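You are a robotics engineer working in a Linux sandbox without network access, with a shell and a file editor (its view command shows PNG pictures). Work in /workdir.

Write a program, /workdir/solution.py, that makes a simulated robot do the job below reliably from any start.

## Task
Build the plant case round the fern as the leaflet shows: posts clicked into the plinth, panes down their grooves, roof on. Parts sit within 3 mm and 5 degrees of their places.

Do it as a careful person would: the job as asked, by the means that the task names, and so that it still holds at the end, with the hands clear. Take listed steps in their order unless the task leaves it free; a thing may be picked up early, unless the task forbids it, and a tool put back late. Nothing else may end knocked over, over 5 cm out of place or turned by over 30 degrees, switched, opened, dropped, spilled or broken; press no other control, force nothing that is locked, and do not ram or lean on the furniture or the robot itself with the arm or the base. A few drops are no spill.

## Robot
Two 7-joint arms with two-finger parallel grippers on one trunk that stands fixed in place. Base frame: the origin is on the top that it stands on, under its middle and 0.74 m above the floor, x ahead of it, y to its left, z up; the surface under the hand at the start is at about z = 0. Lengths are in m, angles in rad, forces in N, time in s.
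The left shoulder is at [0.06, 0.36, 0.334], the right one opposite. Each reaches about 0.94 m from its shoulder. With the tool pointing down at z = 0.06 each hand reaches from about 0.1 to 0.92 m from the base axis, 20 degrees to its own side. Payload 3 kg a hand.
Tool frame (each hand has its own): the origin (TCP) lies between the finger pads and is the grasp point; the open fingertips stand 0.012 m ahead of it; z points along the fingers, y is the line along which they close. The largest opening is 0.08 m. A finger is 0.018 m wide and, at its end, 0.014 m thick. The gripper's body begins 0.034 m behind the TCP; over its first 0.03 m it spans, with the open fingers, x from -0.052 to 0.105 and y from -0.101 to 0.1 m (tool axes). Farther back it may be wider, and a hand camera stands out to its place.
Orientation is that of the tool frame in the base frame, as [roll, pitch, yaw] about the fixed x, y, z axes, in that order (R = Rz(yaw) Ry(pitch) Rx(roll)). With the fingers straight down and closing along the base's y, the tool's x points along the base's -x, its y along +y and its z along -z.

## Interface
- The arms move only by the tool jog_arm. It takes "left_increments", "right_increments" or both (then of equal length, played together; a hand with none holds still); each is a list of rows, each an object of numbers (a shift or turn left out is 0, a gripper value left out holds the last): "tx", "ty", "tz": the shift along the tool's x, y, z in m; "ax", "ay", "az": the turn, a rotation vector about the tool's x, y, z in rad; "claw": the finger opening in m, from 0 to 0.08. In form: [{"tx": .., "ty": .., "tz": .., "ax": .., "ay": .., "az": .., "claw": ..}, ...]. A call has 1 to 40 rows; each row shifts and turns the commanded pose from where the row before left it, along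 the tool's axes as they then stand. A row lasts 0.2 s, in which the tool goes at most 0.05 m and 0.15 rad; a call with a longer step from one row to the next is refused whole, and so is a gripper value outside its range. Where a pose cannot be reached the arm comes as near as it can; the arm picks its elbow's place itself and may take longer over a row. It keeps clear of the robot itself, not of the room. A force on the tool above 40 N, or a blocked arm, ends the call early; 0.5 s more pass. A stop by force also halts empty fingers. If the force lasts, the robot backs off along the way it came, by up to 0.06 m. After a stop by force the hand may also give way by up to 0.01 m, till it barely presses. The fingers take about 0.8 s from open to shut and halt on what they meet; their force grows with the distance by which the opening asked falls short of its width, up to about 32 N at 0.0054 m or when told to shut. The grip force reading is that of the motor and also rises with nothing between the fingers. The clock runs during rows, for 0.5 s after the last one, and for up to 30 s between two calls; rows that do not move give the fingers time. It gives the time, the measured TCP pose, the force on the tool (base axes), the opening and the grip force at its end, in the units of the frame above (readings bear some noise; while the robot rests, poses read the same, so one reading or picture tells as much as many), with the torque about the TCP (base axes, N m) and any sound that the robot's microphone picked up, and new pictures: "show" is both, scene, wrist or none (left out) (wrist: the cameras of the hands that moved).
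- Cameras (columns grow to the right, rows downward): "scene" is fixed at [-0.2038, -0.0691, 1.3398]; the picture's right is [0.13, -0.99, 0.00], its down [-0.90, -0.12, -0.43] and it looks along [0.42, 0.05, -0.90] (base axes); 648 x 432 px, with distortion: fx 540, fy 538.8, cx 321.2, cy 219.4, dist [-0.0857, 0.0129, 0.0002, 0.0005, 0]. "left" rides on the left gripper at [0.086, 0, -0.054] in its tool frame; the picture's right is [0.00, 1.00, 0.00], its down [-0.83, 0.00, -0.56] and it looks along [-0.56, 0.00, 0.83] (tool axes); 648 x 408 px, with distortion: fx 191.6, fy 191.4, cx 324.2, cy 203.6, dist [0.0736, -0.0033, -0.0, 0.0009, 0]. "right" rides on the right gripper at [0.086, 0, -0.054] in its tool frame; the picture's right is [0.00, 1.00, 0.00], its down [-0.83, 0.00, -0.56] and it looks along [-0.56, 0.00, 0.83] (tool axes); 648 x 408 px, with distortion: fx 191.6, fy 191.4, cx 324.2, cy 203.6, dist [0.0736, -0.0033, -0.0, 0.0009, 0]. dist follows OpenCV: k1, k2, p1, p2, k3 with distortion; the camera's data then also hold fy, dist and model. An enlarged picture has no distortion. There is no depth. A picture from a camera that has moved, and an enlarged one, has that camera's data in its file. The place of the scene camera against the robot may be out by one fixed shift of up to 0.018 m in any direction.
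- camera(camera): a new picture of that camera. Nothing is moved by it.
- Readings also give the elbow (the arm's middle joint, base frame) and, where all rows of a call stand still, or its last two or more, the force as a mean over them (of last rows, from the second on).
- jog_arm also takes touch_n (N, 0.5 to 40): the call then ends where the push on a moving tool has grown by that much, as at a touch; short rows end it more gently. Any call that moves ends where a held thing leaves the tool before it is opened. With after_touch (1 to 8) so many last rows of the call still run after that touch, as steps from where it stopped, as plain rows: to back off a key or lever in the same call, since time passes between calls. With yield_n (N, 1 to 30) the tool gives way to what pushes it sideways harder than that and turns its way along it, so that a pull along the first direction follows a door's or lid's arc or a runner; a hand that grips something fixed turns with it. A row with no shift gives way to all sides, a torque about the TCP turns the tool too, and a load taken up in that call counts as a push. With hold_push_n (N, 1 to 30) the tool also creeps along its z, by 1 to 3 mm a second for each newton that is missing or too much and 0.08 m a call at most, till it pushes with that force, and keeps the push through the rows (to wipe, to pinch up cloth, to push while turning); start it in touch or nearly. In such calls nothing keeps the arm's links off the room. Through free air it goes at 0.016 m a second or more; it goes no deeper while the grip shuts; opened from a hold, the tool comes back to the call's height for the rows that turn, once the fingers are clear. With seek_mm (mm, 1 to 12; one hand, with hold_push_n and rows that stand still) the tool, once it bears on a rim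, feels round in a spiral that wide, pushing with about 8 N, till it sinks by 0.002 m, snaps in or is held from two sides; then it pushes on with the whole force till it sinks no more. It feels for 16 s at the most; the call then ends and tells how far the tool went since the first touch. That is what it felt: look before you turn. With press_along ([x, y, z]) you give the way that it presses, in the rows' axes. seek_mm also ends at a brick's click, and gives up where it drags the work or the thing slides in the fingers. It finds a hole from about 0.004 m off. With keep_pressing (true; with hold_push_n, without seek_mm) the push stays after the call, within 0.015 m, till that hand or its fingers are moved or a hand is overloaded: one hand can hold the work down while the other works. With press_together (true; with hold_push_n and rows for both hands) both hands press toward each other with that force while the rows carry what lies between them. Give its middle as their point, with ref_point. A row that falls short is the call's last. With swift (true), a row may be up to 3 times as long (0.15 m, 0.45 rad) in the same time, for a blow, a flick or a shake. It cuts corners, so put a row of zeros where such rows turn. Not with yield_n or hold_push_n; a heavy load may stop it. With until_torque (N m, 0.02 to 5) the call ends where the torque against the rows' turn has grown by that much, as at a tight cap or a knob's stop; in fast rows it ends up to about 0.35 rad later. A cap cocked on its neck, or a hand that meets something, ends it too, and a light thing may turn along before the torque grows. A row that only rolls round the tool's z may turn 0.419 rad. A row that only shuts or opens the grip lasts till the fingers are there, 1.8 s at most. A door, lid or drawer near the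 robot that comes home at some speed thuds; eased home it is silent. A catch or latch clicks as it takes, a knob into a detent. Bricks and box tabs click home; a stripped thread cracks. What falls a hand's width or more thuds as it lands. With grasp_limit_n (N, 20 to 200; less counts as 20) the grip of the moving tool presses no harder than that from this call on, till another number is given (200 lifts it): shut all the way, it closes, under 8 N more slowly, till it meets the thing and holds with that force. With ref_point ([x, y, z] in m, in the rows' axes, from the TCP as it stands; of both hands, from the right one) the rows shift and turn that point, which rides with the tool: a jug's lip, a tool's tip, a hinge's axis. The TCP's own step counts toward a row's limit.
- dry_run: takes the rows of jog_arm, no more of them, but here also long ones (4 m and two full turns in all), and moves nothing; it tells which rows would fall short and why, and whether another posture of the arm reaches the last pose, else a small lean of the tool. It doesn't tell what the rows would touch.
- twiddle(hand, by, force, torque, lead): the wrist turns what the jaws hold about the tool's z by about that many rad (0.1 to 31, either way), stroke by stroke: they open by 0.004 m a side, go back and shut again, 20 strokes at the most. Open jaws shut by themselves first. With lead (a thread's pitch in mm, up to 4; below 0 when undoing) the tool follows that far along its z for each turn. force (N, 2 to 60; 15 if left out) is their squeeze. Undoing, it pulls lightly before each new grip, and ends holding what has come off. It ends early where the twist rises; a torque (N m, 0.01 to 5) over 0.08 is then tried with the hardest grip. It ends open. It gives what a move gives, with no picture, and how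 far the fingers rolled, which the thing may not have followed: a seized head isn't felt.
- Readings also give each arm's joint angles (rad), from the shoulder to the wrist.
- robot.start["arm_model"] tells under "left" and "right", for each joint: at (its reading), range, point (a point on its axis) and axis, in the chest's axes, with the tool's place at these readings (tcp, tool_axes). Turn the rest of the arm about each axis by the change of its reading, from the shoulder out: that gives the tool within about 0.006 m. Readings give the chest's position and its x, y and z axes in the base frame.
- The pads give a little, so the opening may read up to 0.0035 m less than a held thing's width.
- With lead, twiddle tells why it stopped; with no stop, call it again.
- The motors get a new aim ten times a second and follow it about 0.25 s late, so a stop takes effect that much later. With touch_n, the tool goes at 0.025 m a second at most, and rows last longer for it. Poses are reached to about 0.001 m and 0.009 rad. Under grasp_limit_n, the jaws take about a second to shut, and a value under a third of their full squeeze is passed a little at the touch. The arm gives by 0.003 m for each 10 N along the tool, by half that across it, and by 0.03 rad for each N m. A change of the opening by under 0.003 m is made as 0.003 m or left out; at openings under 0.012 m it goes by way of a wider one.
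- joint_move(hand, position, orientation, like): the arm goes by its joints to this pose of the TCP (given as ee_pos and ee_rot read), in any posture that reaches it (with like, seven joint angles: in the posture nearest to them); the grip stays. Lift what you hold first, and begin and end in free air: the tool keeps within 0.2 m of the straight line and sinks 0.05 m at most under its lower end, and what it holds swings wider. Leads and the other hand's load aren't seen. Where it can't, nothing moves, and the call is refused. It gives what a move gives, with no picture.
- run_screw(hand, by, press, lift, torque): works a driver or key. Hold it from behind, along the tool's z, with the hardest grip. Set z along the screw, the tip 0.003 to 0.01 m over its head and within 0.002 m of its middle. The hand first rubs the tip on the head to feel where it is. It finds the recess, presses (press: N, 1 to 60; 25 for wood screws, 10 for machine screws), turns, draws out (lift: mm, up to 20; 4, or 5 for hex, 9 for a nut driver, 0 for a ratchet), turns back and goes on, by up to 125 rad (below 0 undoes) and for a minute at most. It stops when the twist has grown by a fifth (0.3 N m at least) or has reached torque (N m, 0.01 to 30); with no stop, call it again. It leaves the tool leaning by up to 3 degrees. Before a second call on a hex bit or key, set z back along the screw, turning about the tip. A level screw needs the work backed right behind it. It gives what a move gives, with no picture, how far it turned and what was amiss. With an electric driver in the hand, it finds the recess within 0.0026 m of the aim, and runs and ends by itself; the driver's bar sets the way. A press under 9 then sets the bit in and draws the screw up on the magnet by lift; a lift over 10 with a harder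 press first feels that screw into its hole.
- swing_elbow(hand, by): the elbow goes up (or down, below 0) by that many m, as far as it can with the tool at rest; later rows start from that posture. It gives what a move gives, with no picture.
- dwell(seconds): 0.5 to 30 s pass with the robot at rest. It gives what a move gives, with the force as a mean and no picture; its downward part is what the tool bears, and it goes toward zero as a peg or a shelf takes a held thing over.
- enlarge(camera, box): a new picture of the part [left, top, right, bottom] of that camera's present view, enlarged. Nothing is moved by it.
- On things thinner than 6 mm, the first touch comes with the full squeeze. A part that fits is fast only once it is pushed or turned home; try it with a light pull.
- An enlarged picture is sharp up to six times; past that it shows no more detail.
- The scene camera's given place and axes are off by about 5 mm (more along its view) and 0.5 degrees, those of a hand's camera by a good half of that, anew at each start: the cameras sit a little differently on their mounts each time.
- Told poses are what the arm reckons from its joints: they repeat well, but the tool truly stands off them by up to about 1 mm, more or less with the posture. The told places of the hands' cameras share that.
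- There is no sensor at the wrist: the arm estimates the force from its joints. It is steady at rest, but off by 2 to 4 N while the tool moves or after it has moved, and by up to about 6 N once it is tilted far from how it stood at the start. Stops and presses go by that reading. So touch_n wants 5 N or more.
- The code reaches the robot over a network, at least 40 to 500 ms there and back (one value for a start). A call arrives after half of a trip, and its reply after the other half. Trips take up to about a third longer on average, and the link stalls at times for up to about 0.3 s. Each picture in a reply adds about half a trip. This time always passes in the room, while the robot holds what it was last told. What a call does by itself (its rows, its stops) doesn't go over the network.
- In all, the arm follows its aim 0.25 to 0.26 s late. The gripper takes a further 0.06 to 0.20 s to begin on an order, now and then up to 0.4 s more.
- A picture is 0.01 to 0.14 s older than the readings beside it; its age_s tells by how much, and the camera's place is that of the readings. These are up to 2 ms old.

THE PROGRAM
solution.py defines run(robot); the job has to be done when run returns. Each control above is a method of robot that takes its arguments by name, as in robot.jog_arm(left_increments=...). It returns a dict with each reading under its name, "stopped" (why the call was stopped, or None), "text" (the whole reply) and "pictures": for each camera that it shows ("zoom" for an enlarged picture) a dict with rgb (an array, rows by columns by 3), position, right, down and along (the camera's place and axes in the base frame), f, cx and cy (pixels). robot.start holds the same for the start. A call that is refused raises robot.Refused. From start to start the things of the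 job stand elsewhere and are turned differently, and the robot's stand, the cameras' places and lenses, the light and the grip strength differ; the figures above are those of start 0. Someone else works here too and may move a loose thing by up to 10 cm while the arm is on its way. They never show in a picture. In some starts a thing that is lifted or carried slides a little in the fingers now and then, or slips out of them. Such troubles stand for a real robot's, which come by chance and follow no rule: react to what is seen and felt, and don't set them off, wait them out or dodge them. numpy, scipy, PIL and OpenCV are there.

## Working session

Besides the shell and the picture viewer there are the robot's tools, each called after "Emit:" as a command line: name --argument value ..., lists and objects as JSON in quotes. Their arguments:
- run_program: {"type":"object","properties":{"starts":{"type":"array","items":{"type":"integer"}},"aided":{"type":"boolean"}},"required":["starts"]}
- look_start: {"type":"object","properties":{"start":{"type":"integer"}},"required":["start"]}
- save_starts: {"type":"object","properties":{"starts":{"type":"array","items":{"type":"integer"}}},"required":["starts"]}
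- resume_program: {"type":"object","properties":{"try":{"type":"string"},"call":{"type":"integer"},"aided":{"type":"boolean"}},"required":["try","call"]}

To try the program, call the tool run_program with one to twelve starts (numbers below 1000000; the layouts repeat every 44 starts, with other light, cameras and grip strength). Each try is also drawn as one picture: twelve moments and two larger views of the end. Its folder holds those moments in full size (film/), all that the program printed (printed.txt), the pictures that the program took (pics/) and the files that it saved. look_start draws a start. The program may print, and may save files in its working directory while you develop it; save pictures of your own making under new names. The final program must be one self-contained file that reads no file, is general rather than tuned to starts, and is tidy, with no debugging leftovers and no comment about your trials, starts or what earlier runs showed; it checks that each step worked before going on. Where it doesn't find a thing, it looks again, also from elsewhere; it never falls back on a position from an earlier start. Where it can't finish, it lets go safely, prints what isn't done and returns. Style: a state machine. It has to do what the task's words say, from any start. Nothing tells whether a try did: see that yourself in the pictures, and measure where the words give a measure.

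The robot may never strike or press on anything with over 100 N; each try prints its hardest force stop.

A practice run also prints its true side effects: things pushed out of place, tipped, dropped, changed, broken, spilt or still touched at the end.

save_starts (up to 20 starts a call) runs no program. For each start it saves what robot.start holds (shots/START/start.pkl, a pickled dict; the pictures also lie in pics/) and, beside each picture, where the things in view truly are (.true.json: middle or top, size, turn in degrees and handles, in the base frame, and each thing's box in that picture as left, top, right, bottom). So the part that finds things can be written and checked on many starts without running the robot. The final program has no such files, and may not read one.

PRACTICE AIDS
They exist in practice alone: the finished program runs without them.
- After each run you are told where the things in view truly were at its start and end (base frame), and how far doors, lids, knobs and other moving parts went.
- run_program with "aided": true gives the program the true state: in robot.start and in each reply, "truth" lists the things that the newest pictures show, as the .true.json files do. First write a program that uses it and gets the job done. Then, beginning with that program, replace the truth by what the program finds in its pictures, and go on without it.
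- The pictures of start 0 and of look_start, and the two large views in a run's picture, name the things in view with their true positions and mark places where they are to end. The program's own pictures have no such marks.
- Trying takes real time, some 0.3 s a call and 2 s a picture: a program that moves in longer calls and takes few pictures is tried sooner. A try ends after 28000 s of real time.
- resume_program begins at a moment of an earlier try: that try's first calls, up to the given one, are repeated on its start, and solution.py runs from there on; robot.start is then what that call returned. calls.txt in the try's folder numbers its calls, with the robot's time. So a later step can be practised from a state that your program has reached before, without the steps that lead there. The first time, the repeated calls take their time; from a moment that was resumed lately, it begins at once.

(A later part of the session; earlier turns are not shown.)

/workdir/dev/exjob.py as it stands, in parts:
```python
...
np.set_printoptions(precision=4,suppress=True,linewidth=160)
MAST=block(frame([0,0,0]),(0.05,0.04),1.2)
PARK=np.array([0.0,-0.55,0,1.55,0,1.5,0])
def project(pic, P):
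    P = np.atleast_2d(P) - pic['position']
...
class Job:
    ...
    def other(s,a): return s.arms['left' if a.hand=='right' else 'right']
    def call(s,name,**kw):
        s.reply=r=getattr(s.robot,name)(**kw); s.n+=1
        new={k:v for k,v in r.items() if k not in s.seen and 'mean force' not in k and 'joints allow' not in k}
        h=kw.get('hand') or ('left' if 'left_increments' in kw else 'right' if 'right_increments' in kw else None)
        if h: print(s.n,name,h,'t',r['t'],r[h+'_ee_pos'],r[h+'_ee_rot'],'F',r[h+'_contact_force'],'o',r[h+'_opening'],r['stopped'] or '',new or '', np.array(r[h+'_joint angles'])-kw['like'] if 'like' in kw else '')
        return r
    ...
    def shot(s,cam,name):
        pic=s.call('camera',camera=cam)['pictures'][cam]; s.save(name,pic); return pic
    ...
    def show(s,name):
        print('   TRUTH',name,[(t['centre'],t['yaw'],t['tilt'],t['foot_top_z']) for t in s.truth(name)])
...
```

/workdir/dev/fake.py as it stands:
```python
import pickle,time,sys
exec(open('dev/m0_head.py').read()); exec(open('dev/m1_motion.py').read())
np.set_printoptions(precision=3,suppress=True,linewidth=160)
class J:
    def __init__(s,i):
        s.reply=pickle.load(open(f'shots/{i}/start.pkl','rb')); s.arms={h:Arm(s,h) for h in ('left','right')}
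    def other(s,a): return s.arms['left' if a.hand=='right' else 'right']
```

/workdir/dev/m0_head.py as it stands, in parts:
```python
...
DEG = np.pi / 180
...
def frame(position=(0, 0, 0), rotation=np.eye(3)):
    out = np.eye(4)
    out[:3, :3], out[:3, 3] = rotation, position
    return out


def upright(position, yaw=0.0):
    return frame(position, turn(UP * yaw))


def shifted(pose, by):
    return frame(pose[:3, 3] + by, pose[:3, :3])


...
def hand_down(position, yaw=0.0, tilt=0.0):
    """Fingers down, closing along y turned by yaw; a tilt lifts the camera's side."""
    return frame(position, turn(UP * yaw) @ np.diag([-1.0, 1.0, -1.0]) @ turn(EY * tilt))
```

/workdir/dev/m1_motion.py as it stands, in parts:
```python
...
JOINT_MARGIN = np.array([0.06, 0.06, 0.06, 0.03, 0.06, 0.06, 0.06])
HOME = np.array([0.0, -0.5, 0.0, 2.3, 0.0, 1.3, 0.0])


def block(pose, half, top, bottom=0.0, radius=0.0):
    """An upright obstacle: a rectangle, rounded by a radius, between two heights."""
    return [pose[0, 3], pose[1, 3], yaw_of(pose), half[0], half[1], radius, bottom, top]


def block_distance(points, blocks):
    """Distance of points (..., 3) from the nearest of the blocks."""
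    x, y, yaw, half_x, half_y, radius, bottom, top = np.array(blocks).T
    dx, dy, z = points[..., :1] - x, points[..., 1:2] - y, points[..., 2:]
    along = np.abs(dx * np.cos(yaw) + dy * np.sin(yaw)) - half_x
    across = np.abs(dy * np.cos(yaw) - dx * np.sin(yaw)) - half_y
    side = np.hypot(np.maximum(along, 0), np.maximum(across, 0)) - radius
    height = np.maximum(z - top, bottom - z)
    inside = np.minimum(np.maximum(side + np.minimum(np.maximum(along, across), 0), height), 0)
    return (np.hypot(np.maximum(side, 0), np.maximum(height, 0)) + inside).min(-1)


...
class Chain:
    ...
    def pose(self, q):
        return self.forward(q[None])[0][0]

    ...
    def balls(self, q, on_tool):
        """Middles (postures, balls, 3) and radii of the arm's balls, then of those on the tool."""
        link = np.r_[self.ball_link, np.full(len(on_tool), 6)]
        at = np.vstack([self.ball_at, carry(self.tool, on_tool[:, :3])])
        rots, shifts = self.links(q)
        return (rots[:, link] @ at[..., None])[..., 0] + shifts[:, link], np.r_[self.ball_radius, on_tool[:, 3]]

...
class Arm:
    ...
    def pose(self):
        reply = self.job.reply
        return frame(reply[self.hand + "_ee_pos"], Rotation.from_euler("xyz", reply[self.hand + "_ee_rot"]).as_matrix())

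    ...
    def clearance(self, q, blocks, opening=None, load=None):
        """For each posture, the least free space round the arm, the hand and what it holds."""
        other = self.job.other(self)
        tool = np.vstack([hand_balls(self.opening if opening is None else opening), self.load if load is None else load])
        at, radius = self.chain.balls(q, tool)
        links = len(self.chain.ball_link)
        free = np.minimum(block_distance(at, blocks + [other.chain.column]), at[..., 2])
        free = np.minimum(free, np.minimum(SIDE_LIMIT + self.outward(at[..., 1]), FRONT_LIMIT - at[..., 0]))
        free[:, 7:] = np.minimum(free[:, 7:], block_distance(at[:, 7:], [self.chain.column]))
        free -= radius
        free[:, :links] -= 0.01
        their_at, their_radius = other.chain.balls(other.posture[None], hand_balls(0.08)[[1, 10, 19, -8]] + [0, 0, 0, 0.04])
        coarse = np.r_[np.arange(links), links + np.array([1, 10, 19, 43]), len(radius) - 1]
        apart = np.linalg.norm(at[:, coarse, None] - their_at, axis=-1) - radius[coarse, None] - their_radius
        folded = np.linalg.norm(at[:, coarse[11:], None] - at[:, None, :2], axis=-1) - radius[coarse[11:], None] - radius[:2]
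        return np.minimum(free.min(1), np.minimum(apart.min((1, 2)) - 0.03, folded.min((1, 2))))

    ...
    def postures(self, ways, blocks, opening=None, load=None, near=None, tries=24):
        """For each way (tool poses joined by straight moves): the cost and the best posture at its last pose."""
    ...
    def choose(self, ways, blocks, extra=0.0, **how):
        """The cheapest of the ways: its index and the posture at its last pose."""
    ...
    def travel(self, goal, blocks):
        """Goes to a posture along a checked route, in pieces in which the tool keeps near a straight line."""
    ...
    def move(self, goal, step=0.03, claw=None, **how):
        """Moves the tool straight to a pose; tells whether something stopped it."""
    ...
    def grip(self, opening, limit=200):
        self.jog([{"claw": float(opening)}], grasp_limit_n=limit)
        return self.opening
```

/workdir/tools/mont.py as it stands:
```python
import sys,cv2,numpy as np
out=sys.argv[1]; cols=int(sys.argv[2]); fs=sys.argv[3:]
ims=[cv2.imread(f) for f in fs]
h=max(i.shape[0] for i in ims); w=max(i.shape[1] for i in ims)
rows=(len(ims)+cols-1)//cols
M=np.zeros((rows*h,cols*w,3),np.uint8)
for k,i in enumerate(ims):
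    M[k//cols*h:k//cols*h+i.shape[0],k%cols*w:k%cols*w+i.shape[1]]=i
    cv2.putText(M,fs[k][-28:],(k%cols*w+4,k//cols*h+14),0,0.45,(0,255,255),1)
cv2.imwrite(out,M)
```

Emit:
run_program --starts '[0]' --aided true

```text
start 0: the program crashed; ended at 5 s after 3 calls; force stops 0; side effects: none; picture: runs/008_start0/film.png
truly, at the start (base frame, m): slate plinth middle [0.354, -0.064, 0.015], turned -98.0 degrees; potted button fern middle [0.302, -0.24, 0.06], turned -35.0 degrees; long pane middle [0.489, -0.375, 0.075], turned -90.0 degrees; short pane middle [0.324, -0.375, 0.075], turned -90.0 degrees; short pane middle [0.379, -0.375, 0.075], turned -90.0 degrees; long pane middle [0.434, -0.375, 0.075], turned -90.0 degrees; hipped roof middle [0.471, 0.279, 0.047], turned -99.0 degrees; corner post middle [0.247, 0.35, 0.087], turned -93.0 degrees; corner post middle [0.243, 0.28, 0.087], turned -93.0 degrees; corner post middle [0.239, 0.21, 0.087], turned -93.0 degrees; corner post middle [0.235, 0.14, 0.087], turned -93.0 degrees; case leaflet middle [0.64, -0.07, 0.133], turned -90.0 degrees; potted snake plant middle [0.652, 0.485, 0.289], turned 90.0 degrees; right case parts board middle [0.37, -0.375, 0.019], turned -90.0 degrees; left case parts board middle [0.346, 0.239, 0.014], turned -93.0 degrees; yellow cloth middle [0.447, 0.548, 0.025], its own corners [[0.515, 0.613, 0.001], [0.461, 0.528, 0.001], [0.366, 0.416, 0.001], [0.409, 0.641, 0.004]], 25% lying open
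truly, at the end (base frame, m): slate plinth middle [0.354, -0.064, 0.015], turned -98.0 degrees; potted button fern middle [0.302, -0.24, 0.06], turned -35.0 degrees; long pane middle [0.489, -0.375, 0.075], turned -90.0 degrees; short pane middle [0.324, -0.375, 0.075], turned -90.0 degrees; short pane middle [0.379, -0.375, 0.075], turned -90.0 degrees; long pane middle [0.434, -0.375, 0.075], turned -90.0 degrees; hipped roof middle [0.471, 0.279, 0.047], turned -99.0 degrees; corner post middle [0.247, 0.35, 0.087], turned -93.0 degrees; corner post middle [0.243, 0.28, 0.087], turned -93.0 degrees; corner post middle [0.239, 0.21, 0.087], turned -93.0 degrees; corner post middle [0.235, 0.14, 0.087], turned -93.0 degrees; right case parts board middle [0.37, -0.375, 0.019], turned -90.0 degrees
1 joint_move left t 2.6 [0.4392, 0.3597, 0.8097] [-3.138, 0.642, 3.141] F [-0.2, 0.6, 2.3] o 0.0799   [ 0.026  0.002 -0.012  0.002 -0.01  -0.003  0.009]
2 joint_move right t 4.7 [0.3297, -0.2001, 0.4] [3.141, -0.694, 2.618] F [-1.6, 2.9, 0.4] o 0.0799   [ 0.0002 -0.0031  0.0005  0.0003 -0.0016 -0.0023  0.0005]
Traceback (most recent call last):
  File "solution.py", line 395, in run
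    k,q=R.choose([[hand_down([0.4,-0.15,0.6],150*DEG,-40*DEG)]],B); R.travel(q,B+[fern]); j.shot('right','mast2')
        ~~~~~~~~^^^^^^^^^^^^^^^^^^^^^^^^^^^^^^^^^^^^^^^^^^^^^^^^^^
  File "solution.py", line 277, in choose
    costs, best = self.postures(ways, blocks, tries=tries, **how)
                  ~~~~~~~~~~~~~^^^^^^^^^^^^^^^^^^^^^^^^^^^^^^^^^^
  File "solution.py", line 247, in postures
    near = self.posture if near is None else near
           ^^^^^^^^^^^^
  File "solution.py", line 210, in posture
    return np.array(self.job.reply[self.hand + "_joint angles"])
                    ~~~~~~~~~~~~~~^^^^^^^^^^^^^^^^^^^^^^^^^^^^^
KeyError: 'right_joint angles'
```

```bash
cd /workdir; cd $(ls -d runs/* | tail -1); pwd; cut -c1-230 printed.txt;  python3 ../../tools/mont.py ../../view/m1.png 3 mast1.png mast2.png f0.png
```

```text
/workdir/runs/008_start0
1 joint_move left t 2.6 [0.4392, 0.3597, 0.8097] [-3.138, 0.642, 3.141] F [-0.2, 0.6, 2.3] o 0.0799   [ 0.026  0.002 -0.012  0.002 -0.01  -0.003  0.009]
2 joint_move right t 4.7 [0.3297, -0.2001, 0.4] [3.141, -0.694, 2.618] F [-1.6, 2.9, 0.4] o 0.0799   [ 0.0002 -0.0031  0.0005  0.0003 -0.0016 -0.0023  0.0005]
Traceback (most recent call last):
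  File "solution.py", line 395, in run
    k,q=R.choose([[hand_down([0.4,-0.15,0.6],150*DEG,-40*DEG)]],B); R.travel(q,B+[fern]); j.shot('right','mast2')
        ~~~~~~~~^^^^^^^^^^^^^^^^^^^^^^^^^^^^^^^^^^^^^^^^^^^^^^^^^^
  File "solution.py", line 277, in choose
    costs, best = self.postures(ways, blocks, tries=tries, **how)
                  ~~~~~~~~~~~~~^^^^^^^^^^^^^^^^^^^^^^^^^^^^^^^^^^
  File "solution.py", line 247, in postures
    near = self.posture if near is None else near
           ^^^^^^^^^^^^
  File "solution.py", line 210, in posture
    return np.array(self.job.reply[self.hand + "_joint angles"])
                    ~~~~~~~~~~~~~~^^^^^^^^^^^^^^^^^^^^^^^^^^^^^
KeyError: 'right_joint angles'[ WARN:0@0.018] global loadsave.cpp:275 findDecoder imread_('mast2.png'): can't open/read file: check file path/integrity
[ WARN:0@0.018] global loadsave.cpp:275 findDecoder imread_('f0.png'): can't open/read file: check file path/integrity
Traceback (most recent call last):
  File "/workdir/runs/008_start0/../../tools/mont.py", line 4, in <module>
    h=max(i.shape[0] for i in ims); w=max(i.shape[1] for i in ims)
  File "/workdir/runs/008_start0/../../tools/mont.py", line 4, in <genexpr>
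    h=max(i.shape[0] for i in ims); w=max(i.shape[1] for i in ims)
          ^^^^^^^
AttributeError: 'NoneType' object has no attribute 'shape'
```

View /workdir/view/m1.png

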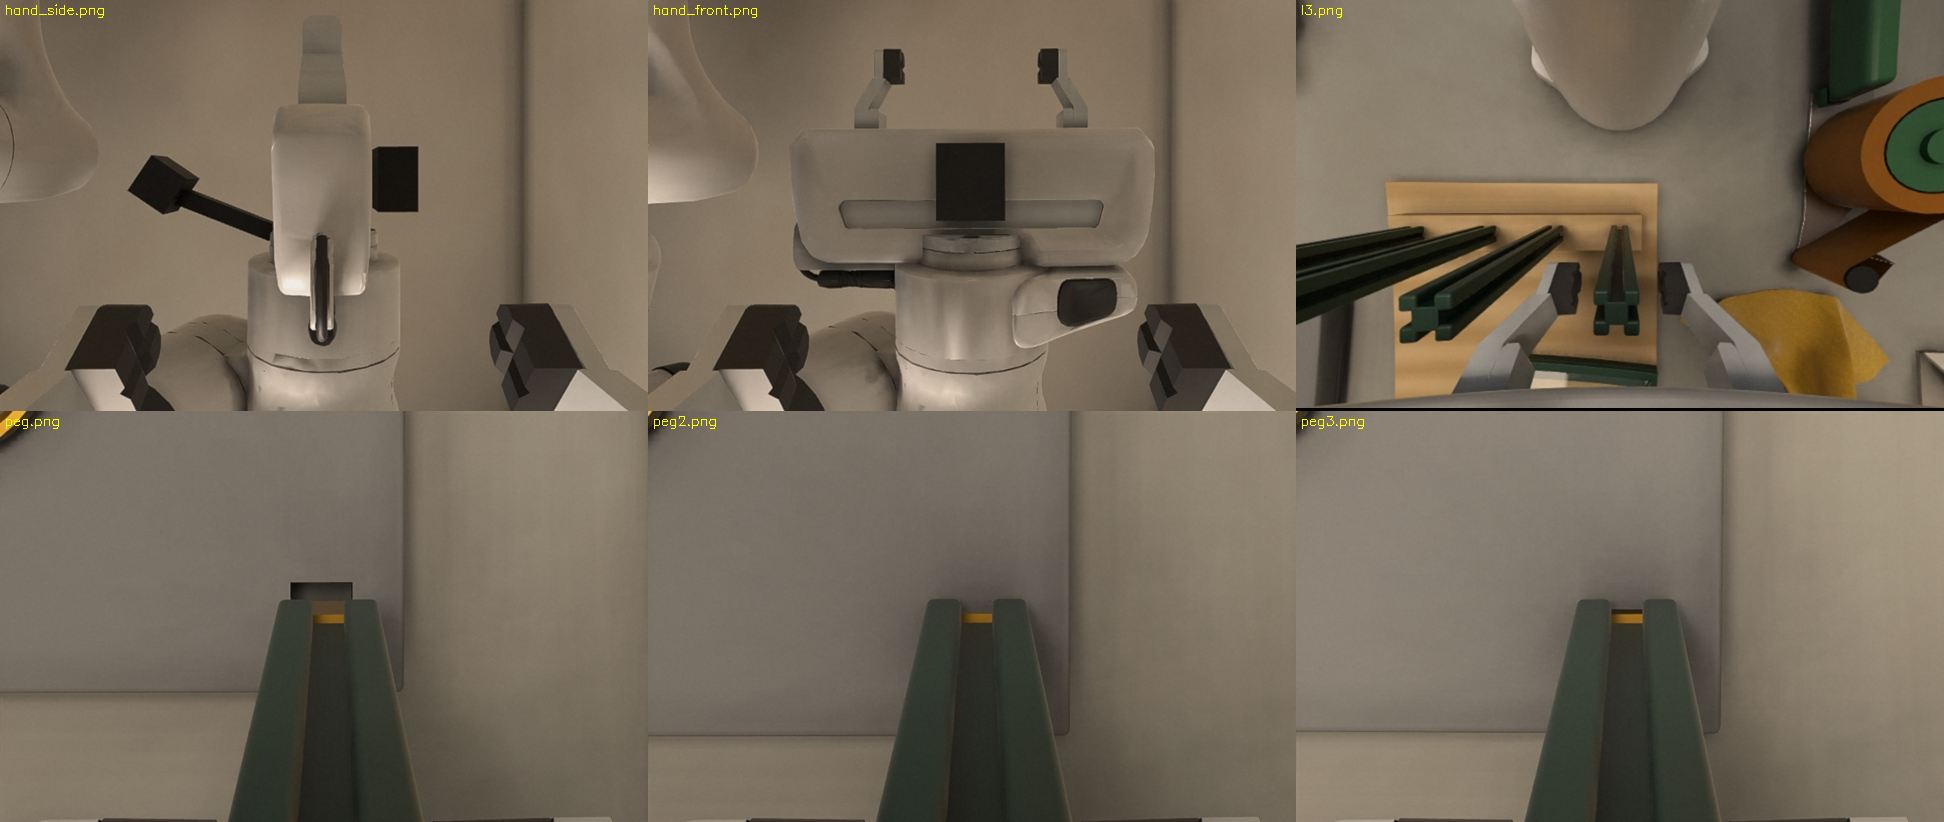

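```bash
cd /workdir; python3 - <<'E'
s=open('dev/exjob.py').read()
s=s.replace("s.reply=r=getattr(s.robot,name)(**kw); s.n+=1","r=getattr(s.robot,name)(**kw); s.n+=1; s.reply={**s.reply,**r} if name in ('camera','enlarge') else r")
open('dev/exjob.py','w').write(s)
E
python3 -c "
import pickle;print(pickle.load(open('runs/008_start0/mast1.pkl','rb'))['rep'].keys())"
cat dev/m0_head.py dev/m1_motion.py dev/exjob.py dev/ex4.py > solution.py
```

```text
dict_keys(['stopped', 'text', 'taken', 'truth'])
```

Emit:
run_program --starts '[0]' --aided true

```text
start 0: the program crashed; ended at 10 s after 5 calls; force stops 0; side effects: none; picture: runs/009_start0/film.png
truly, at the start (base frame, m): slate plinth middle [0.354, -0.064, 0.015], turned -98.0 degrees; potted button fern middle [0.302, -0.24, 0.06], turned -35.0 degrees; long pane middle [0.489, -0.375, 0.075], turned -90.0 degrees; short pane middle [0.324, -0.375, 0.075], turned -90.0 degrees; short pane middle [0.379, -0.375, 0.075], turned -90.0 degrees; long pane middle [0.434, -0.375, 0.075], turned -90.0 degrees; hipped roof middle [0.471, 0.279, 0.047], turned -99.0 degrees; corner post middle [0.247, 0.35, 0.087], turned -93.0 degrees; corner post middle [0.243, 0.28, 0.087], turned -93.0 degrees; corner post middle [0.239, 0.21, 0.087], turned -93.0 degrees; corner post middle [0.235, 0.14, 0.087], turned -93.0 degrees; case leaflet middle [0.64, -0.07, 0.133], turned -90.0 degrees; potted snake plant middle [0.652, 0.485, 0.289], turned 90.0 degrees; right case parts board middle [0.37, -0.375, 0.019], turned -90.0 degrees; left case parts board middle [0.346, 0.239, 0.014], turned -93.0 degrees; yellow cloth middle [0.447, 0.548, 0.025], its own corners [[0.515, 0.613, 0.001],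 [0.461, 0.528, 0.001], [0.366, 0.416, 0.001], [0.409, 0.641, 0.004]], 25% lying open
truly, at the end (base frame, m): slate plinth middle [0.354, -0.064, 0.015], turned -98.0 degrees; potted button fern middle [0.302, -0.24, 0.06], turned -35.0 degrees; long pane middle [0.489, -0.375, 0.075], turned -90.0 degrees; short pane middle [0.324, -0.375, 0.075], turned -90.0 degrees; short pane middle [0.379, -0.375, 0.075], turned -90.0 degrees; long pane middle [0.434, -0.375, 0.075], turned -90.0 degrees; hipped roof middle [0.471, 0.279, 0.047], turned -99.0 degrees; corner post middle [0.247, 0.35, 0.087], turned -93.0 degrees; corner post middle [0.243, 0.28, 0.087], turned -93.0 degrees; corner post middle [0.239, 0.21, 0.087], turned -93.0 degrees; corner post middle [0.235, 0.14, 0.087], turned -93.0 degrees
1 joint_move left t 1.9 [0.4365, 0.3614, 0.8119] [-3.136, 0.642, 3.141] F [0.5, 0.4, 1.8] o 0.0799   [ 0.026  0.    -0.016 -0.005 -0.009  0.004  0.005]
2 joint_move right t 4.0 [0.3295, -0.2003, 0.4003] [-3.138, -0.694, 2.616] F [-2.0, 2.0, -0.5] o 0.0799   [ 0.0042 -0.0011 -0.0025  0.0003 -0.0046 -0.0003  0.0025]
4 joint_move right t 9.4 [0.4004, -0.1497, 0.6003] [-3.14, 0.697, -0.52] F [-1.4, 2.1, -1.2] o 0.0799   [ 0.0312  0.0039 -0.0254 -0.0013 -0.0034 -0.0029  0.0026]
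Traceback (most recent call last):
  File "solution.py", line 398, in run
    k,q=R.choose(ways,B); R.travel(q,B+[fern]); Y=[0,90,180,-90][k]*DEG
        ~~~~~~~~^^^^^^^^
  File "solution.py", line 281, in choose
    raise Trouble("the %s arm has no free posture for this" % self.hand)
<run_path>.Trouble: the right arm has no free posture for this
```

```bash
cd /workdir; cd $(ls -d runs/* | tail -1); pwd; cut -c1-230 printed.txt;  python3 ../../tools/mont.py ../../view/m1.png 3 mast1.png mast2.png f0.png
```

```text
/workdir/runs/009_start0
1 joint_move left t 1.9 [0.4365, 0.3614, 0.8119] [-3.136, 0.642, 3.141] F [0.5, 0.4, 1.8] o 0.0799   [ 0.026  0.    -0.016 -0.005 -0.009  0.004  0.005]
2 joint_move right t 4.0 [0.3295, -0.2003, 0.4003] [-3.138, -0.694, 2.616] F [-2.0, 2.0, -0.5] o 0.0799   [ 0.0042 -0.0011 -0.0025  0.0003 -0.0046 -0.0003  0.0025]
4 joint_move right t 9.4 [0.4004, -0.1497, 0.6003] [-3.14, 0.697, -0.52] F [-1.4, 2.1, -1.2] o 0.0799   [ 0.0312  0.0039 -0.0254 -0.0013 -0.0034 -0.0029  0.0026]
Traceback (most recent call last):
  File "solution.py", line 398, in run
    k,q=R.choose(ways,B); R.travel(q,B+[fern]); Y=[0,90,180,-90][k]*DEG
        ~~~~~~~~^^^^^^^^
  File "solution.py", line 281, in choose
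    raise Trouble("the %s arm has no free posture for this" % self.hand)
<run_path>.Trouble: the right arm has no free posture for this[ WARN:0@0.021] global loadsave.cpp:275 findDecoder imread_('f0.png'): can't open/read file: check file path/integrity
Traceback (most recent call last):
  File "/workdir/runs/009_start0/../../tools/mont.py", line 4, in <module>
    h=max(i.shape[0] for i in ims); w=max(i.shape[1] for i in ims)
  File "/workdir/runs/009_start0/../../tools/mont.py", line 4, in <genexpr>
    h=max(i.shape[0] for i in ims); w=max(i.shape[1] for i in ims)
          ^^^^^^^
AttributeError: 'NoneType' object has no attribute 'shape'
```

```bash
cd /workdir/runs/009_start0; python3 ../../tools/mont.py ../../view/m1.png 2 mast1.png mast2.png; python3 -c "
import pickle
for n in ('mast1','mast2'):
    p=pickle.load(open(n+'.pkl','rb'))['pic']; print({k:v for k,v in p.items() if k!='rgb'})"
```

```text
{'position': array([ 0.3037, -0.1846,  0.4963]), 'right': array([ 0.4993,  0.8665, -0.0016]), 'down': array([ 0.8618, -0.4969, -0.1016]), 'along': array([-0.0889,  0.0493, -0.9948]), 'f': 191.6, 'cx': 324.2, 'cy': 203.6, 'fy': 191.4, 'dist': array([ 0.0736, -0.0033, -0.    ,  0.0009,  0.    ]), 'model': 'radial', 'age_s': 0.014}
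{'position': array([ 0.4888, -0.1999,  0.5856]), 'right': array([-0.5001, -0.8659, -0.0017]), 'down': array([-0.2354,  0.1342,  0.9625]), 'along': array([-0.8333,  0.4819, -0.271 ]), 'f': 191.6, 'cx': 324.2, 'cy': 203.6, 'fy': 191.4, 'dist': array([ 0.0736, -0.0033, -0.    ,  0.0009,  0.    ]), 'model': 'radial', 'age_s': 0.039}
```

View /workdir/view/m1.png

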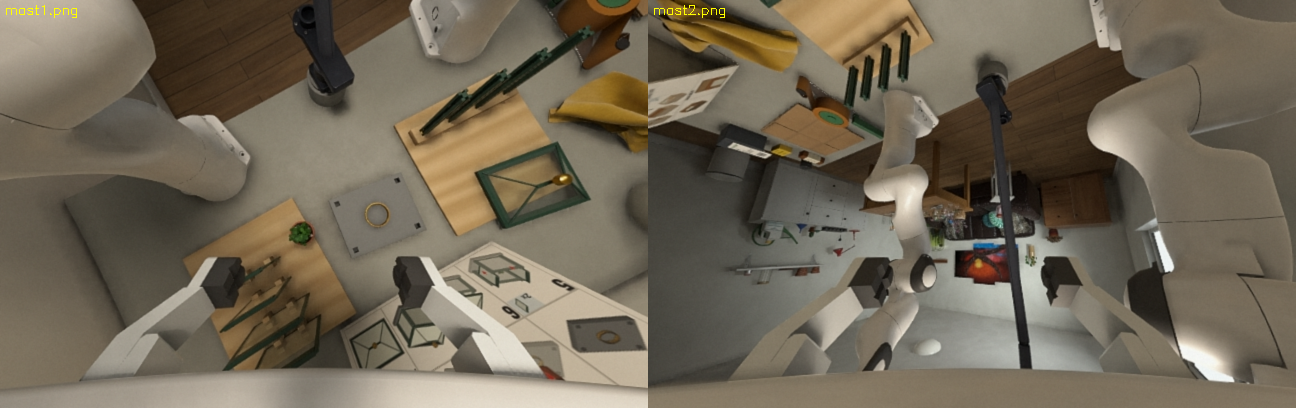

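```bash
cd /workdir; cat > /tmp/m.py <<'E'
exec(open('dev/fake.py').read()); exec(open('dev/exjob.py').read())
def ray(pic,uv):
    K=np.array([[pic['f'],0,pic['cx']],[0,pic.get('fy',pic['f']),pic['cy']],[0,0,1]])
    n=cv2.undistortPoints(np.array(uv,float).reshape(-1,1,2),K,pic.get('dist')).reshape(-1,2)
    return n[:,:1]*pic['right']+n[:,1:]*pic['down']+pic['along']
def hit(pic,uv,ax,v):
    d=ray(pic,uv); return pic['position']+d*((v-pic['position'][ax])/d[:,ax])[:,None]
a,b=[pickle.load(open(f'runs/009_start0/{n}.pkl','rb'))['pic'] for n in ('mast1','mast2')]
print(hit(a,[(328,107),(309,90),(346,90)],2,0.0))
print(hit(a,[(340,87),(352,78),(327,55),(322,0),(303,15)],1,0.02))
print(hit(b,[(345,58),(342,88),(345,115),(355,200),(367,290),(377,365)],1,0.02))
print(hit(a,[(340,87),(352,78)],2,0.12),hit(b,[(330,88),(345,80)],2,0.12))
print('right base',hit(a,[(250,160),(215,200),(240,190)],2,0.0))
j=J(0); R=j.arms['right']; L=j.arms['left']
for q in ([0,-0.55,0,1.55,0,1.5,0],[0,-0.7,0,1.6,0,1.0,0],[0,-0.7,0,1.7,0,1.5,0],[0,-0.9,0,1.9,0,1.5,0]):
    print(R.chain.pose(np.array(q))[:3,2:].T, R.chain.balls(np.array([q]),np.zeros((0,4)))[0][0,[2,11]])
E
python3 /tmp/m.py
```

```text
[[ 0.0375 -0.0205 -0.    ]
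 [-0.0288 -0.0415  0.    ]
 [ 0.0214  0.0449  0.    ]]
[[ 0.0264  0.02    0.034 ]
 [ 0.0654  0.02    0.1056]
 [-0.0399  0.02    0.0611]
 [-0.0613  0.02    0.1535]
 [-0.1553  0.02    0.0573]]
[[-0.0451  0.02   -0.145 ]
 [-0.0122  0.02    0.0183]
 [-0.0331  0.02    0.1104]
 [-0.0983  0.02    0.3987]
 [-0.1662  0.02    0.6828]
 [-0.2095  0.02    0.8888]]
[[ 0.078  -0.018   0.12  ]
 [ 0.0742  0.0125  0.12  ]] [[ 0.0948  0.0099  0.12  ]
 [ 0.096  -0.0367  0.12  ]]
right base [[ 0.0618 -0.2716  0.    ]
 [ 0.1119 -0.3973 -0.    ]
 [ 0.1197 -0.3313  0.    ]]
[[ 0.5984  0.0003 -0.8012]
 [ 0.4381 -0.3597  0.8102]] [[-0.0348 -0.4099  0.6464]
 [ 0.2437 -0.3598  0.9234]]
[[ 0.9463  0.0004 -0.3233]
 [ 0.3934 -0.3597  0.9484]] [[-0.0804 -0.41    0.6287]
 [ 0.169  -0.3598  0.9321]]
[[ 0.5984  0.0003 -0.8012]
 [ 0.3924 -0.3597  0.7925]] [[-0.0804 -0.41    0.6287]
 [ 0.1981 -0.3598  0.9057]]
[[ 0.5984  0.0003 -0.8012]
 [ 0.3367 -0.3597  0.7587]] [[-0.1362 -0.41    0.595 ]
 [ 0.1423 -0.3598  0.8719]]
```

```bash
cd /workdir; python3 - <<'E'
s=open('dev/exjob.py').read()
s=s.replace("MAST=block(frame([0,0,0]),(0.05,0.04),1.2)\nPARK=np.array([0.0,-0.55,0,1.55,0,1.5,0])\n","")
open('dev/exjob.py','w').write(s)
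s=open('dev/m1_motion.py').read()
s=s.replace('''def block_distance(''','''CAMERA_MAST = [block(frame(), (0.09, 0.035), 0.13), block(frame([-0.06, 0, 0]), (0.04, 0.015), 0.4),
               block(frame([-0.13, 0, 0]), (0.06, 0.015), 1.0), block(frame(), (0.2, 0.15), 1.4, 1.0)]


def block_distance(''')
s=s.replace("blocks + [other.chain.column]","blocks + CAMERA_MAST + [other.chain.column]")
s=s.replace("HOME = np.array([0.0, -0.5, 0.0, 2.3, 0.0, 1.3, 0.0])\n","HOME = np.array([0.0, -0.5, 0.0, 2.3, 0.0, 1.3, 0.0])\nPARKED = np.array([0.0, -0.7, 0.0, 1.7, 0.0, 1.5, 0.0])\n")
open('dev/m1_motion.py','w').write(s)
E
cat >> dev/fake.py <<'E'
import json
def truth(i):
    th={}
    for c in ['scene','left','right']:
        for t in json.load(open(f'shots/{i}/pics/000_{c}.true.json'))['things']:
            th.setdefault(t['name'],{})[tuple(t['centre'])]=t
    return {k:list(v.values()) for k,v in th.items()}
def side_grasp(p,az,tilt,back=0.0):
    g=hand_down(p,az+np.pi,tilt); return shifted(g,-back*g[:3,2])
def world(th):
    B=[]
    for n in ('long pane','short pane','corner post','slate plinth','hipped roof'):
        for t in th[n]: B.append(block(upright(t['centre'],t['yaw']*DEG),np.array(t['size'][:2])/2,t['foot_top_z'][1]))
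    l=th['case leaflet'][0]['centre']
    B+= [block(frame([l[0]+dx,l[1],0]),(0.097-dx,0.21),h) for dx,h in ((0,0.07),(0.017,0.135),(0.034,0.2),(0.05,0.27))]
    return B
E
cat > /tmp/m.py <<'E'
exec(open('dev/fake.py').read())
j=J(0); R=j.arms['right']; L=j.arms['left']
j.reply['left_joint angles']=PARKED;j.reply['right_joint angles']=PARKED
for x in (0.274,0.324,0.379):
  for A in (R,L):
    ways=[];lab=[]
    for yaw in (90,-90):
        for t in (0,-15,15,-30,30):
            g=hand_down([x,-0.375,0.132],yaw*DEG,t*DEG); ways.append([g,shifted(g,[0,0,0.06])]); lab.append((yaw,t))
    c,b=A.postures(ways,[],opening=0.025,near=HOME,tries=60); k=c.argmin(); print(x,A.hand,c.round(1),b[k])
azs=np.arange(0,360,15)*DEG
def sh(c): return ''.join('.' if not np.isfinite(x) else str(min(9,int(x*2))) for x in c)
for i in range(44):
    th=truth(i)
    if 'potted button fern' not in th: continue
    f=th['potted button fern'][0]; B=world(th); P=np.array(f['centre'])-[0,0,0.01]
    c0=np.array(th['slate plinth'][0]['centre']); o=[]
    for A in (R,L):
        ways=[[side_grasp(P,a,65*DEG),side_grasp(P,a,65*DEG,0.06)] for a in azs]
        o.append(sh(A.postures(ways,B,near=HOME)[0]) if f['tilt']<10 else ' '*24)
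        ways=[[side_grasp(c0+[0,0,.05],a,65*DEG),side_grasp(c0+[0,0,.1],a,65*DEG)] for a in azs]
        o.append(sh(A.postures(ways,B,near=HOME)[0]))
    print('%2d'%i,P[:2],'|'.join(o))
E
time python3 /tmp/m.py
```

```text
0.274 right [inf inf inf inf inf inf inf inf inf inf] [0. 0. 0. 0. 0. 0. 0.]
0.274 left [1.  inf 0.9 inf 0.9 0.8 0.6 inf 0.6 inf] [ 0.885  0.699  0.438  1.688 -0.241  0.32  -0.201]
0.324 right [inf inf inf 1.9 inf inf inf inf inf 1.6] [-1.564 -1.448  1.231  2.899  1.345  2.039  0.266]
0.324 left [1.  inf 0.9 inf 0.9 0.7 0.6 inf 0.6 inf] [ 0.836  0.745  0.44   1.604 -0.176  0.368 -0.324]
0.379 right [1.1 0.9 0.8 0.6 0.5 0.9 1.1 0.7 1.2 0.4] [-0.085 -0.366 -0.183  2.864  0.591  0.871  0.88 ]
0.379 left [1.4 inf 1.1 inf 1.  0.7 0.6 inf 0.6 inf] [ 0.792  0.81   0.439  1.483 -0.125  0.437 -0.439]
 0 [ 0.302 -0.24 ] .....................62.|557.75444443333344444444|.....................72.|44444444444444444456..55
 1 [ 0.14  -0.202]                         |557.75444444554444444444|                        |54444444446654444455..65
 2 [ 0.234 -0.143]                         |557.85444443333444444444|                        |54444444444444444456...5
 3 [ 0.248 -0.253] ...................311..|556..5544443333344444444|....................52..|44444444444444444557.865
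 4 [ 0.214 -0.196] ..................4....4|455..65444444444....4444|..................8.....|5444444443333344....7.85
 6 [ 0.158 -0.23 ]                         |59..654444445544...54444|                        |5544444444.77444...7..65
 7 [ 0.152 -0.202]                         |55..65444445.54344444444|                        |5444444444.8.5444455..65
 8 [ 0.117 -0.23 ] ..............222.......|557.85544443445444444445|..............233.......|54444444445444444455..65
 9 [ 0.247 -0.181] .................2123..6|558.754445.....644444444|.................33.....|5444444446.....64455..75
10 [ 0.228 -0.268] ................54212...|558.75444433333344444444|................656.6...|54444444444444444456..55
11 [ 0.266 -0.257] ................5111118.|55..654444.....444444444|................633..25.|5444444444.....44455..65
13 [ 0.223 -0.239] ................511141..|558.654444433333...54444|................634.83..|5444444444444444...7..55
14 [ 0.136 -0.202]                         |555..6544444444444444444|                        |54444444443334444455..65
15 [ 0.237 -0.273] ................24542...|556.95444443333344444444|................368.5...|54444444444444444457.9.5
16 [ 0.29  -0.155]                         |556..5544443333344454444|                        |44444444444444444558.865
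17 [ 0.187 -0.2  ] .................2.....7|5558.7554444444444444444|.................4......|54444444433334444456.955
18 [ 0.174 -0.261] ...............42224....|555..5544444333444444444|...............533......|54444444444344444456..55
19 [ 0.251 -0.149]                         |56..5544445...5444444444|                        |5444444.......544455..65
21 [ 0.121 -0.125] .........3..325.........|556..55444444444....4444|.........4..325.........|5444444444443444....8.75
22 [ 0.073 -0.192] .............22........6|557.855446.....644444444|.............22.........|5444444446.....644457.85
23 [ 0.25  -0.239] .....................53.|557.95544443333344444444|.....................73.|44444444444444444557.865
24 [ 0.066 -0.172] 4...........22..........|558.85544.......44444444|............22..........|444444444.......4455..65
25 [ 0.163 -0.246] ................422.....|558.75444443333344444444|................53......|54444444444444444456.955
27 [ 0.247 -0.223] ..................31131.|4558.7544444443444444444|..................6.645.|44444444443334444455..55
29 [ 0.157 -0.082] .............222........|556..5544.........444444|.............222........|544444444.......44455..6
31 [ 0.24  -0.242] ..................51115.|556..5544444444444444444|..................8.525.|544444444444434444558.75
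32 [ 0.148 -0.224] ...............22.......|4558.6544444433444444444|...............23.......|54444444443334444456..55
33 [ 0.128 -0.126]                         |558.85444433333344444444|                        |54444444444444444457.865
35 [ 0.268 -0.181] ....................5.62|4558.8554444444444444444|......................65|44444444433333444456..75
36 [ 0.248 -0.166] ...............31212....|556..55444444544444.5444|6..............4243.....|544444444344334444457.95
37 [ 0.243 -0.222] ................1011241.|557..554444...6444454444|................223.753.|54444444444...4444457.85
38 [ 0.212 -0.306] ..................5.....|457..8544443333344444445|..................9.....|4444444444444444455..855
39 [ 0.067 -0.17 ] 4...........25..........|..58.7544444333444.5444.|............25..........|..4444444444444445.9..5.
41 [ 0.224 -0.339] ........................|558.75444444544444444444|........................|54444444446554444455..65
42 [ 0.101 -0.216] .............222........|456..5544443333444444444|.............223........|54444444444334444456..55
43 [ 0.12  -0.234]                         |556.95544443333344444444|                        |44444444444444444457.955
real	0m33.810s
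user	0m29.349s
sys	0m3.864s
```

```bash
cd /workdir
cat >> dev/exjob.py <<'E'
def world(j):
    B=[]
    for t in j.robot.start['truth']:
        if t['name'] in ('long pane','short pane','corner post','slate plinth','hipped roof'):
            B.append(block(upright(t['centre'],t['yaw']*DEG),np.array(t['size'][:2])/2,t['foot_top_z'][1]))
    l=j.truth('case leaflet')[0]['centre']
    return B+[block(frame([l[0]+dx,l[1],0]),(0.097-dx,0.21),h) for dx,h in ((0,0.07),(0.017,0.135),(0.034,0.2),(0.05,0.27))]
E
cat > dev/ex4.py <<'E'
def run(robot):
    j=Job(robot); L=j.arms['left']; R=j.arms['right']
    B=world(j); F=np.array(j.truth('potted button fern')[0]['centre']); C=np.array(j.truth('slate plinth')[0]['centre'])
    fern=block(frame(F),(0,0),0.11,radius=0.028)
    L.travel(PARKED,B+[fern])
    P=F*[1,1,0]+[0,0,0.009+0.042]
    azs=np.arange(0,360,15)*DEG
    ways=[[side_grasp(P,a,65*DEG),side_grasp(P,a,65*DEG,0.06)] for a in azs]
    k,q=R.choose(ways,B); R.travel(q,B+[fern]); j.shot('right','r1'); a=azs[k]; print('az',a/DEG)
    for t in (65,60,55,50,45,40,35,30):
        R.move(side_grasp(P,a,t*DEG),step=0.01); j.shot('right','f%d'%t); j.show('potted button fern')
        f=j.truth('potted button fern')[0]
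        if f['tilt']>3: break
    R.move(side_grasp(P,a,65*DEG),step=0.01); j.shot('right','g'); j.show('potted button fern')
    R.move(side_grasp(P,a,65*DEG,0.04),step=0.01)
    for h in (0.095,0.085,0.075,0.065):
        G=F*[1,1,0]+[0,0,0.009+h]
        R.move(side_grasp(G,a,75*DEG),step=0.01); R.grip(0,20); j.shot('right','h%d'%(h*1000)); j.show('potted button fern'); R.grip(0.08)
    R.move(side_grasp(P,a,65*DEG),step=0.01); R.grip(0,200); j.shot('right','held'); j.show('potted button fern')
    R.move(shifted(R.pose,[0,0,0.07]));j.shot('right','held2'); j.show('potted button fern')
    ways=[[side_grasp(C+[0,0,0.051],a,65*DEG),side_grasp(C+[0,0,0.11],a,65*DEG)] for a in azs]
    R.load=np.array([[*(R.pose[:3,:3].T@[0,0,-0.02]),0.03]])
    k,q=R.choose(ways,B,load=np.zeros((0,4))); R.travel(q,B); j.shot('right','held3'); j.show('potted button fern')
    R.move(side_grasp(C+[0,0,0.065],azs[k],65*DEG)); j.shot('right','held4'); j.show('potted button fern')
    R.move(side_grasp(C+[0,0,0.048],azs[k],65*DEG),step=0.003,touch_n=6); j.shot('right','held5'); j.show('potted button fern')
    R.grip(0.08); R.move(side_grasp(C+[0,0,0.051],azs[k],65*DEG,0.06)); j.shot('right','put'); j.show('potted button fern');j.show('slate plinth')
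E
cat dev/m0_head.py dev/m1_motion.py dev/exjob.py dev/ex4.py > solution.py
```

```text
(no output)
```

Emit:
run_program --starts '[37]' --aided true

```text
start 37: the program ran to its end; ended at 44 s after 43 calls; force stops 0; side effects: none; picture: runs/010_start37/film.png
truly, at the start (base frame, m): slate plinth middle [0.397, 0.018, 0.015], turned 12.0 degrees; potted button fern middle [0.243, -0.222, 0.06], turned 120.0 degrees; long pane middle [0.489, -0.325, 0.075], turned -90.0 degrees; short pane middle [0.324, -0.325, 0.075], turned -90.0 degrees; short pane middle [0.379, -0.325, 0.075], turned -90.0 degrees; long pane middle [0.434, -0.325, 0.075], turned -90.0 degrees; hipped roof middle [0.452, 0.303, 0.047], turned 175.0 degrees; corner post middle [0.263, 0.402, 0.087], turned -91.0 degrees; corner post middle [0.262, 0.332, 0.087], turned -91.0 degrees; corner post middle [0.26, 0.262, 0.087], turned -91.0 degrees; corner post middle [0.259, 0.192, 0.087], turned -91.0 degrees; case leaflet middle [0.641, -0.006, 0.133], turned -90.0 degrees; potted snake plant middle [0.652, 0.535, 0.289], turned 90.0 degrees; right case parts board middle [0.37, -0.325, 0.019], turned -90.0 degrees; left case parts board middle [0.366, 0.295, 0.014], turned -91.0 degrees; yellow cloth middle [0.447, 0.598, 0.025], its own corners [[0.515, 0.663, 0.001], [0.461, 0.578, 0.001], [0.366, 0.466, 0.001], [0.409, 0.691, 0.004]], 25% lying open
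truly, at the end (base frame, m): slate plinth middle [0.397, 0.018, 0.015], turned 12.0 degrees; potted button fern middle [0.396, 0.018, 0.073], turned 106.0 degrees; long pane middle [0.489, -0.325, 0.075], turned -90.0 degrees; short pane middle [0.324, -0.325, 0.075], turned -90.0 degrees; short pane middle [0.379, -0.325, 0.075], turned -90.0 degrees; long pane middle [0.434, -0.325, 0.075], turned -90.0 degrees; hipped roof middle [0.452, 0.303, 0.047], turned 175.0 degrees; corner post middle [0.263, 0.402, 0.087], turned -91.0 degrees; corner post middle [0.262, 0.332, 0.087], turned -91.0 degrees; corner post middle [0.26, 0.262, 0.087], turned -91.0 degrees; corner post middle [0.259, 0.192, 0.087], turned -91.0 degrees; case leaflet middle [0.641, -0.006, 0.133], turned -90.0 degrees; left case parts board middle [0.366, 0.295, 0.014], turned -91.0 degrees; right case parts board middle [0.37, -0.325, 0.019], turned -90.0 degrees
, -1.307, -1.822] F [-1.2, 0.7, 2.8] o 0.0797   
23 jog_arm right t 25.2 [0.2428, -0.222, 0.0845] [3.134, -1.307, -1.824] F [-0.7, 1.0, 3.0] o 0.049   
   TRUTH potted button fern [([0.243, -0.222, 0.06], 121.0, 0, [0.009, 0.11])]
25 jog_arm right t 26.5 [0.2428, -0.222, 0.0844] [3.134, -1.307, -1.824] F [-0.7, 1.1, 2.9] o 0.0799   
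26 jog_arm right t 27.4 [0.2438, -0.2219, 0.0746] [3.134, -1.307, -1.824] F [1.2, 0.7, 1.3] o 0.0799   
27 jog_arm right t 29.4 [0.2436, -0.2218, 0.0745] [3.138, -1.307, -1.827] F [0.5, 1.0, 0.8] o 0.0486   
   TRUTH potted button fern [([0.243, -0.222, 0.06], 121.0, 0, [0.009, 0.11])]
29 jog_arm right t 30.7 [0.2436, -0.2218, 0.0744] [3.138, -1.307, -1.827] F [0.6, 1.0, 0.8] o 0.0797   
30 jog_arm right t 31.8 [0.2422, -0.2217, 0.0511] [-3.131, -1.134, -1.843] F [-1.5, 1.3, 1.8] o 0.0797   
31 jog_arm right t 33.5 [0.2423, -0.2219, 0.051] [-3.135, -1.134, -1.842] F [-1.3, 1.5, 2.2] o 0.0542   
   TRUTH potted button fern [([0.242, -0.222, 0.06], 121.0, 0, [0.009, 0.11])]
33 jog_arm right t 34.8 [0.2426, -0.2227, 0.1203] [-3.133, -1.134, -1.843] F [-1.5, 0.5, 0.2] o 0.0542   
   TRUTH potted button fern [([0.242, -0.222, 0.129], 121.0, 0, [0.078, 0.179])]
35 joint_move right t 37.9 [0.3972, 0.0182, 0.1255] [-3.133, -1.134, -2.1] F [-0.9, 1.4, -0.3] o 0.0542   [ 0.0123 -0.004  -0.0136 -0.0005  0.0049 -0.0012 -0.0042]
   TRUTH potted button fern [([0.397, 0.018, 0.134], 106.0, 0, [0.083, 0.185])]
37 jog_arm right t 39.0 [0.397, 0.0182, 0.0796] [3.135, -1.136, -2.091] F [-2.2, 0.4, 0.6] o 0.0542   
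   TRUTH potted button fern [([0.397, 0.018, 0.088], 106.0, 0, [0.037, 0.139])]
39 jog_arm right t 41.1 [0.3967, 0.0175, 0.0639] [3.137, -1.138, -2.093] F [-0.1, 1.4, 2.3] o 0.0542 stopped in row 6 (right hand): the force on the tool changed by as much as was asked; the commanded pose now lies on the row's line, as far along as the tool got {'stopped in row 6 (right hand)': "the force on the tool changed by as much as was asked; the commanded pose now lies on the row's line, as far along as the tool got"} 
   TRUTH potted button fern [([0.397, 0.018, 0.073], 106.0, 0, [0.022, 0.123])]
41 jog_arm right t 42.4 [0.3967, 0.0175, 0.0638] [3.137, -1.138, -2.093] F [0.1, 1.6, 1.8] o 0.0801   
42 jog_arm right t 43.6 [0.4237, 0.0651, 0.0921] [-3.138, -1.128, -2.094] F [-1.6, 0.6, 3.5] o 0.0801   
   TRUTH potted button fern [([0.396, 0.018, 0.073], 106.0, 0, [0.022, 0.123])]
   TRUTH slate plinth [([0.397, 0.018, 0.015], 12.0, 0, [0.0, 0.03])]
```

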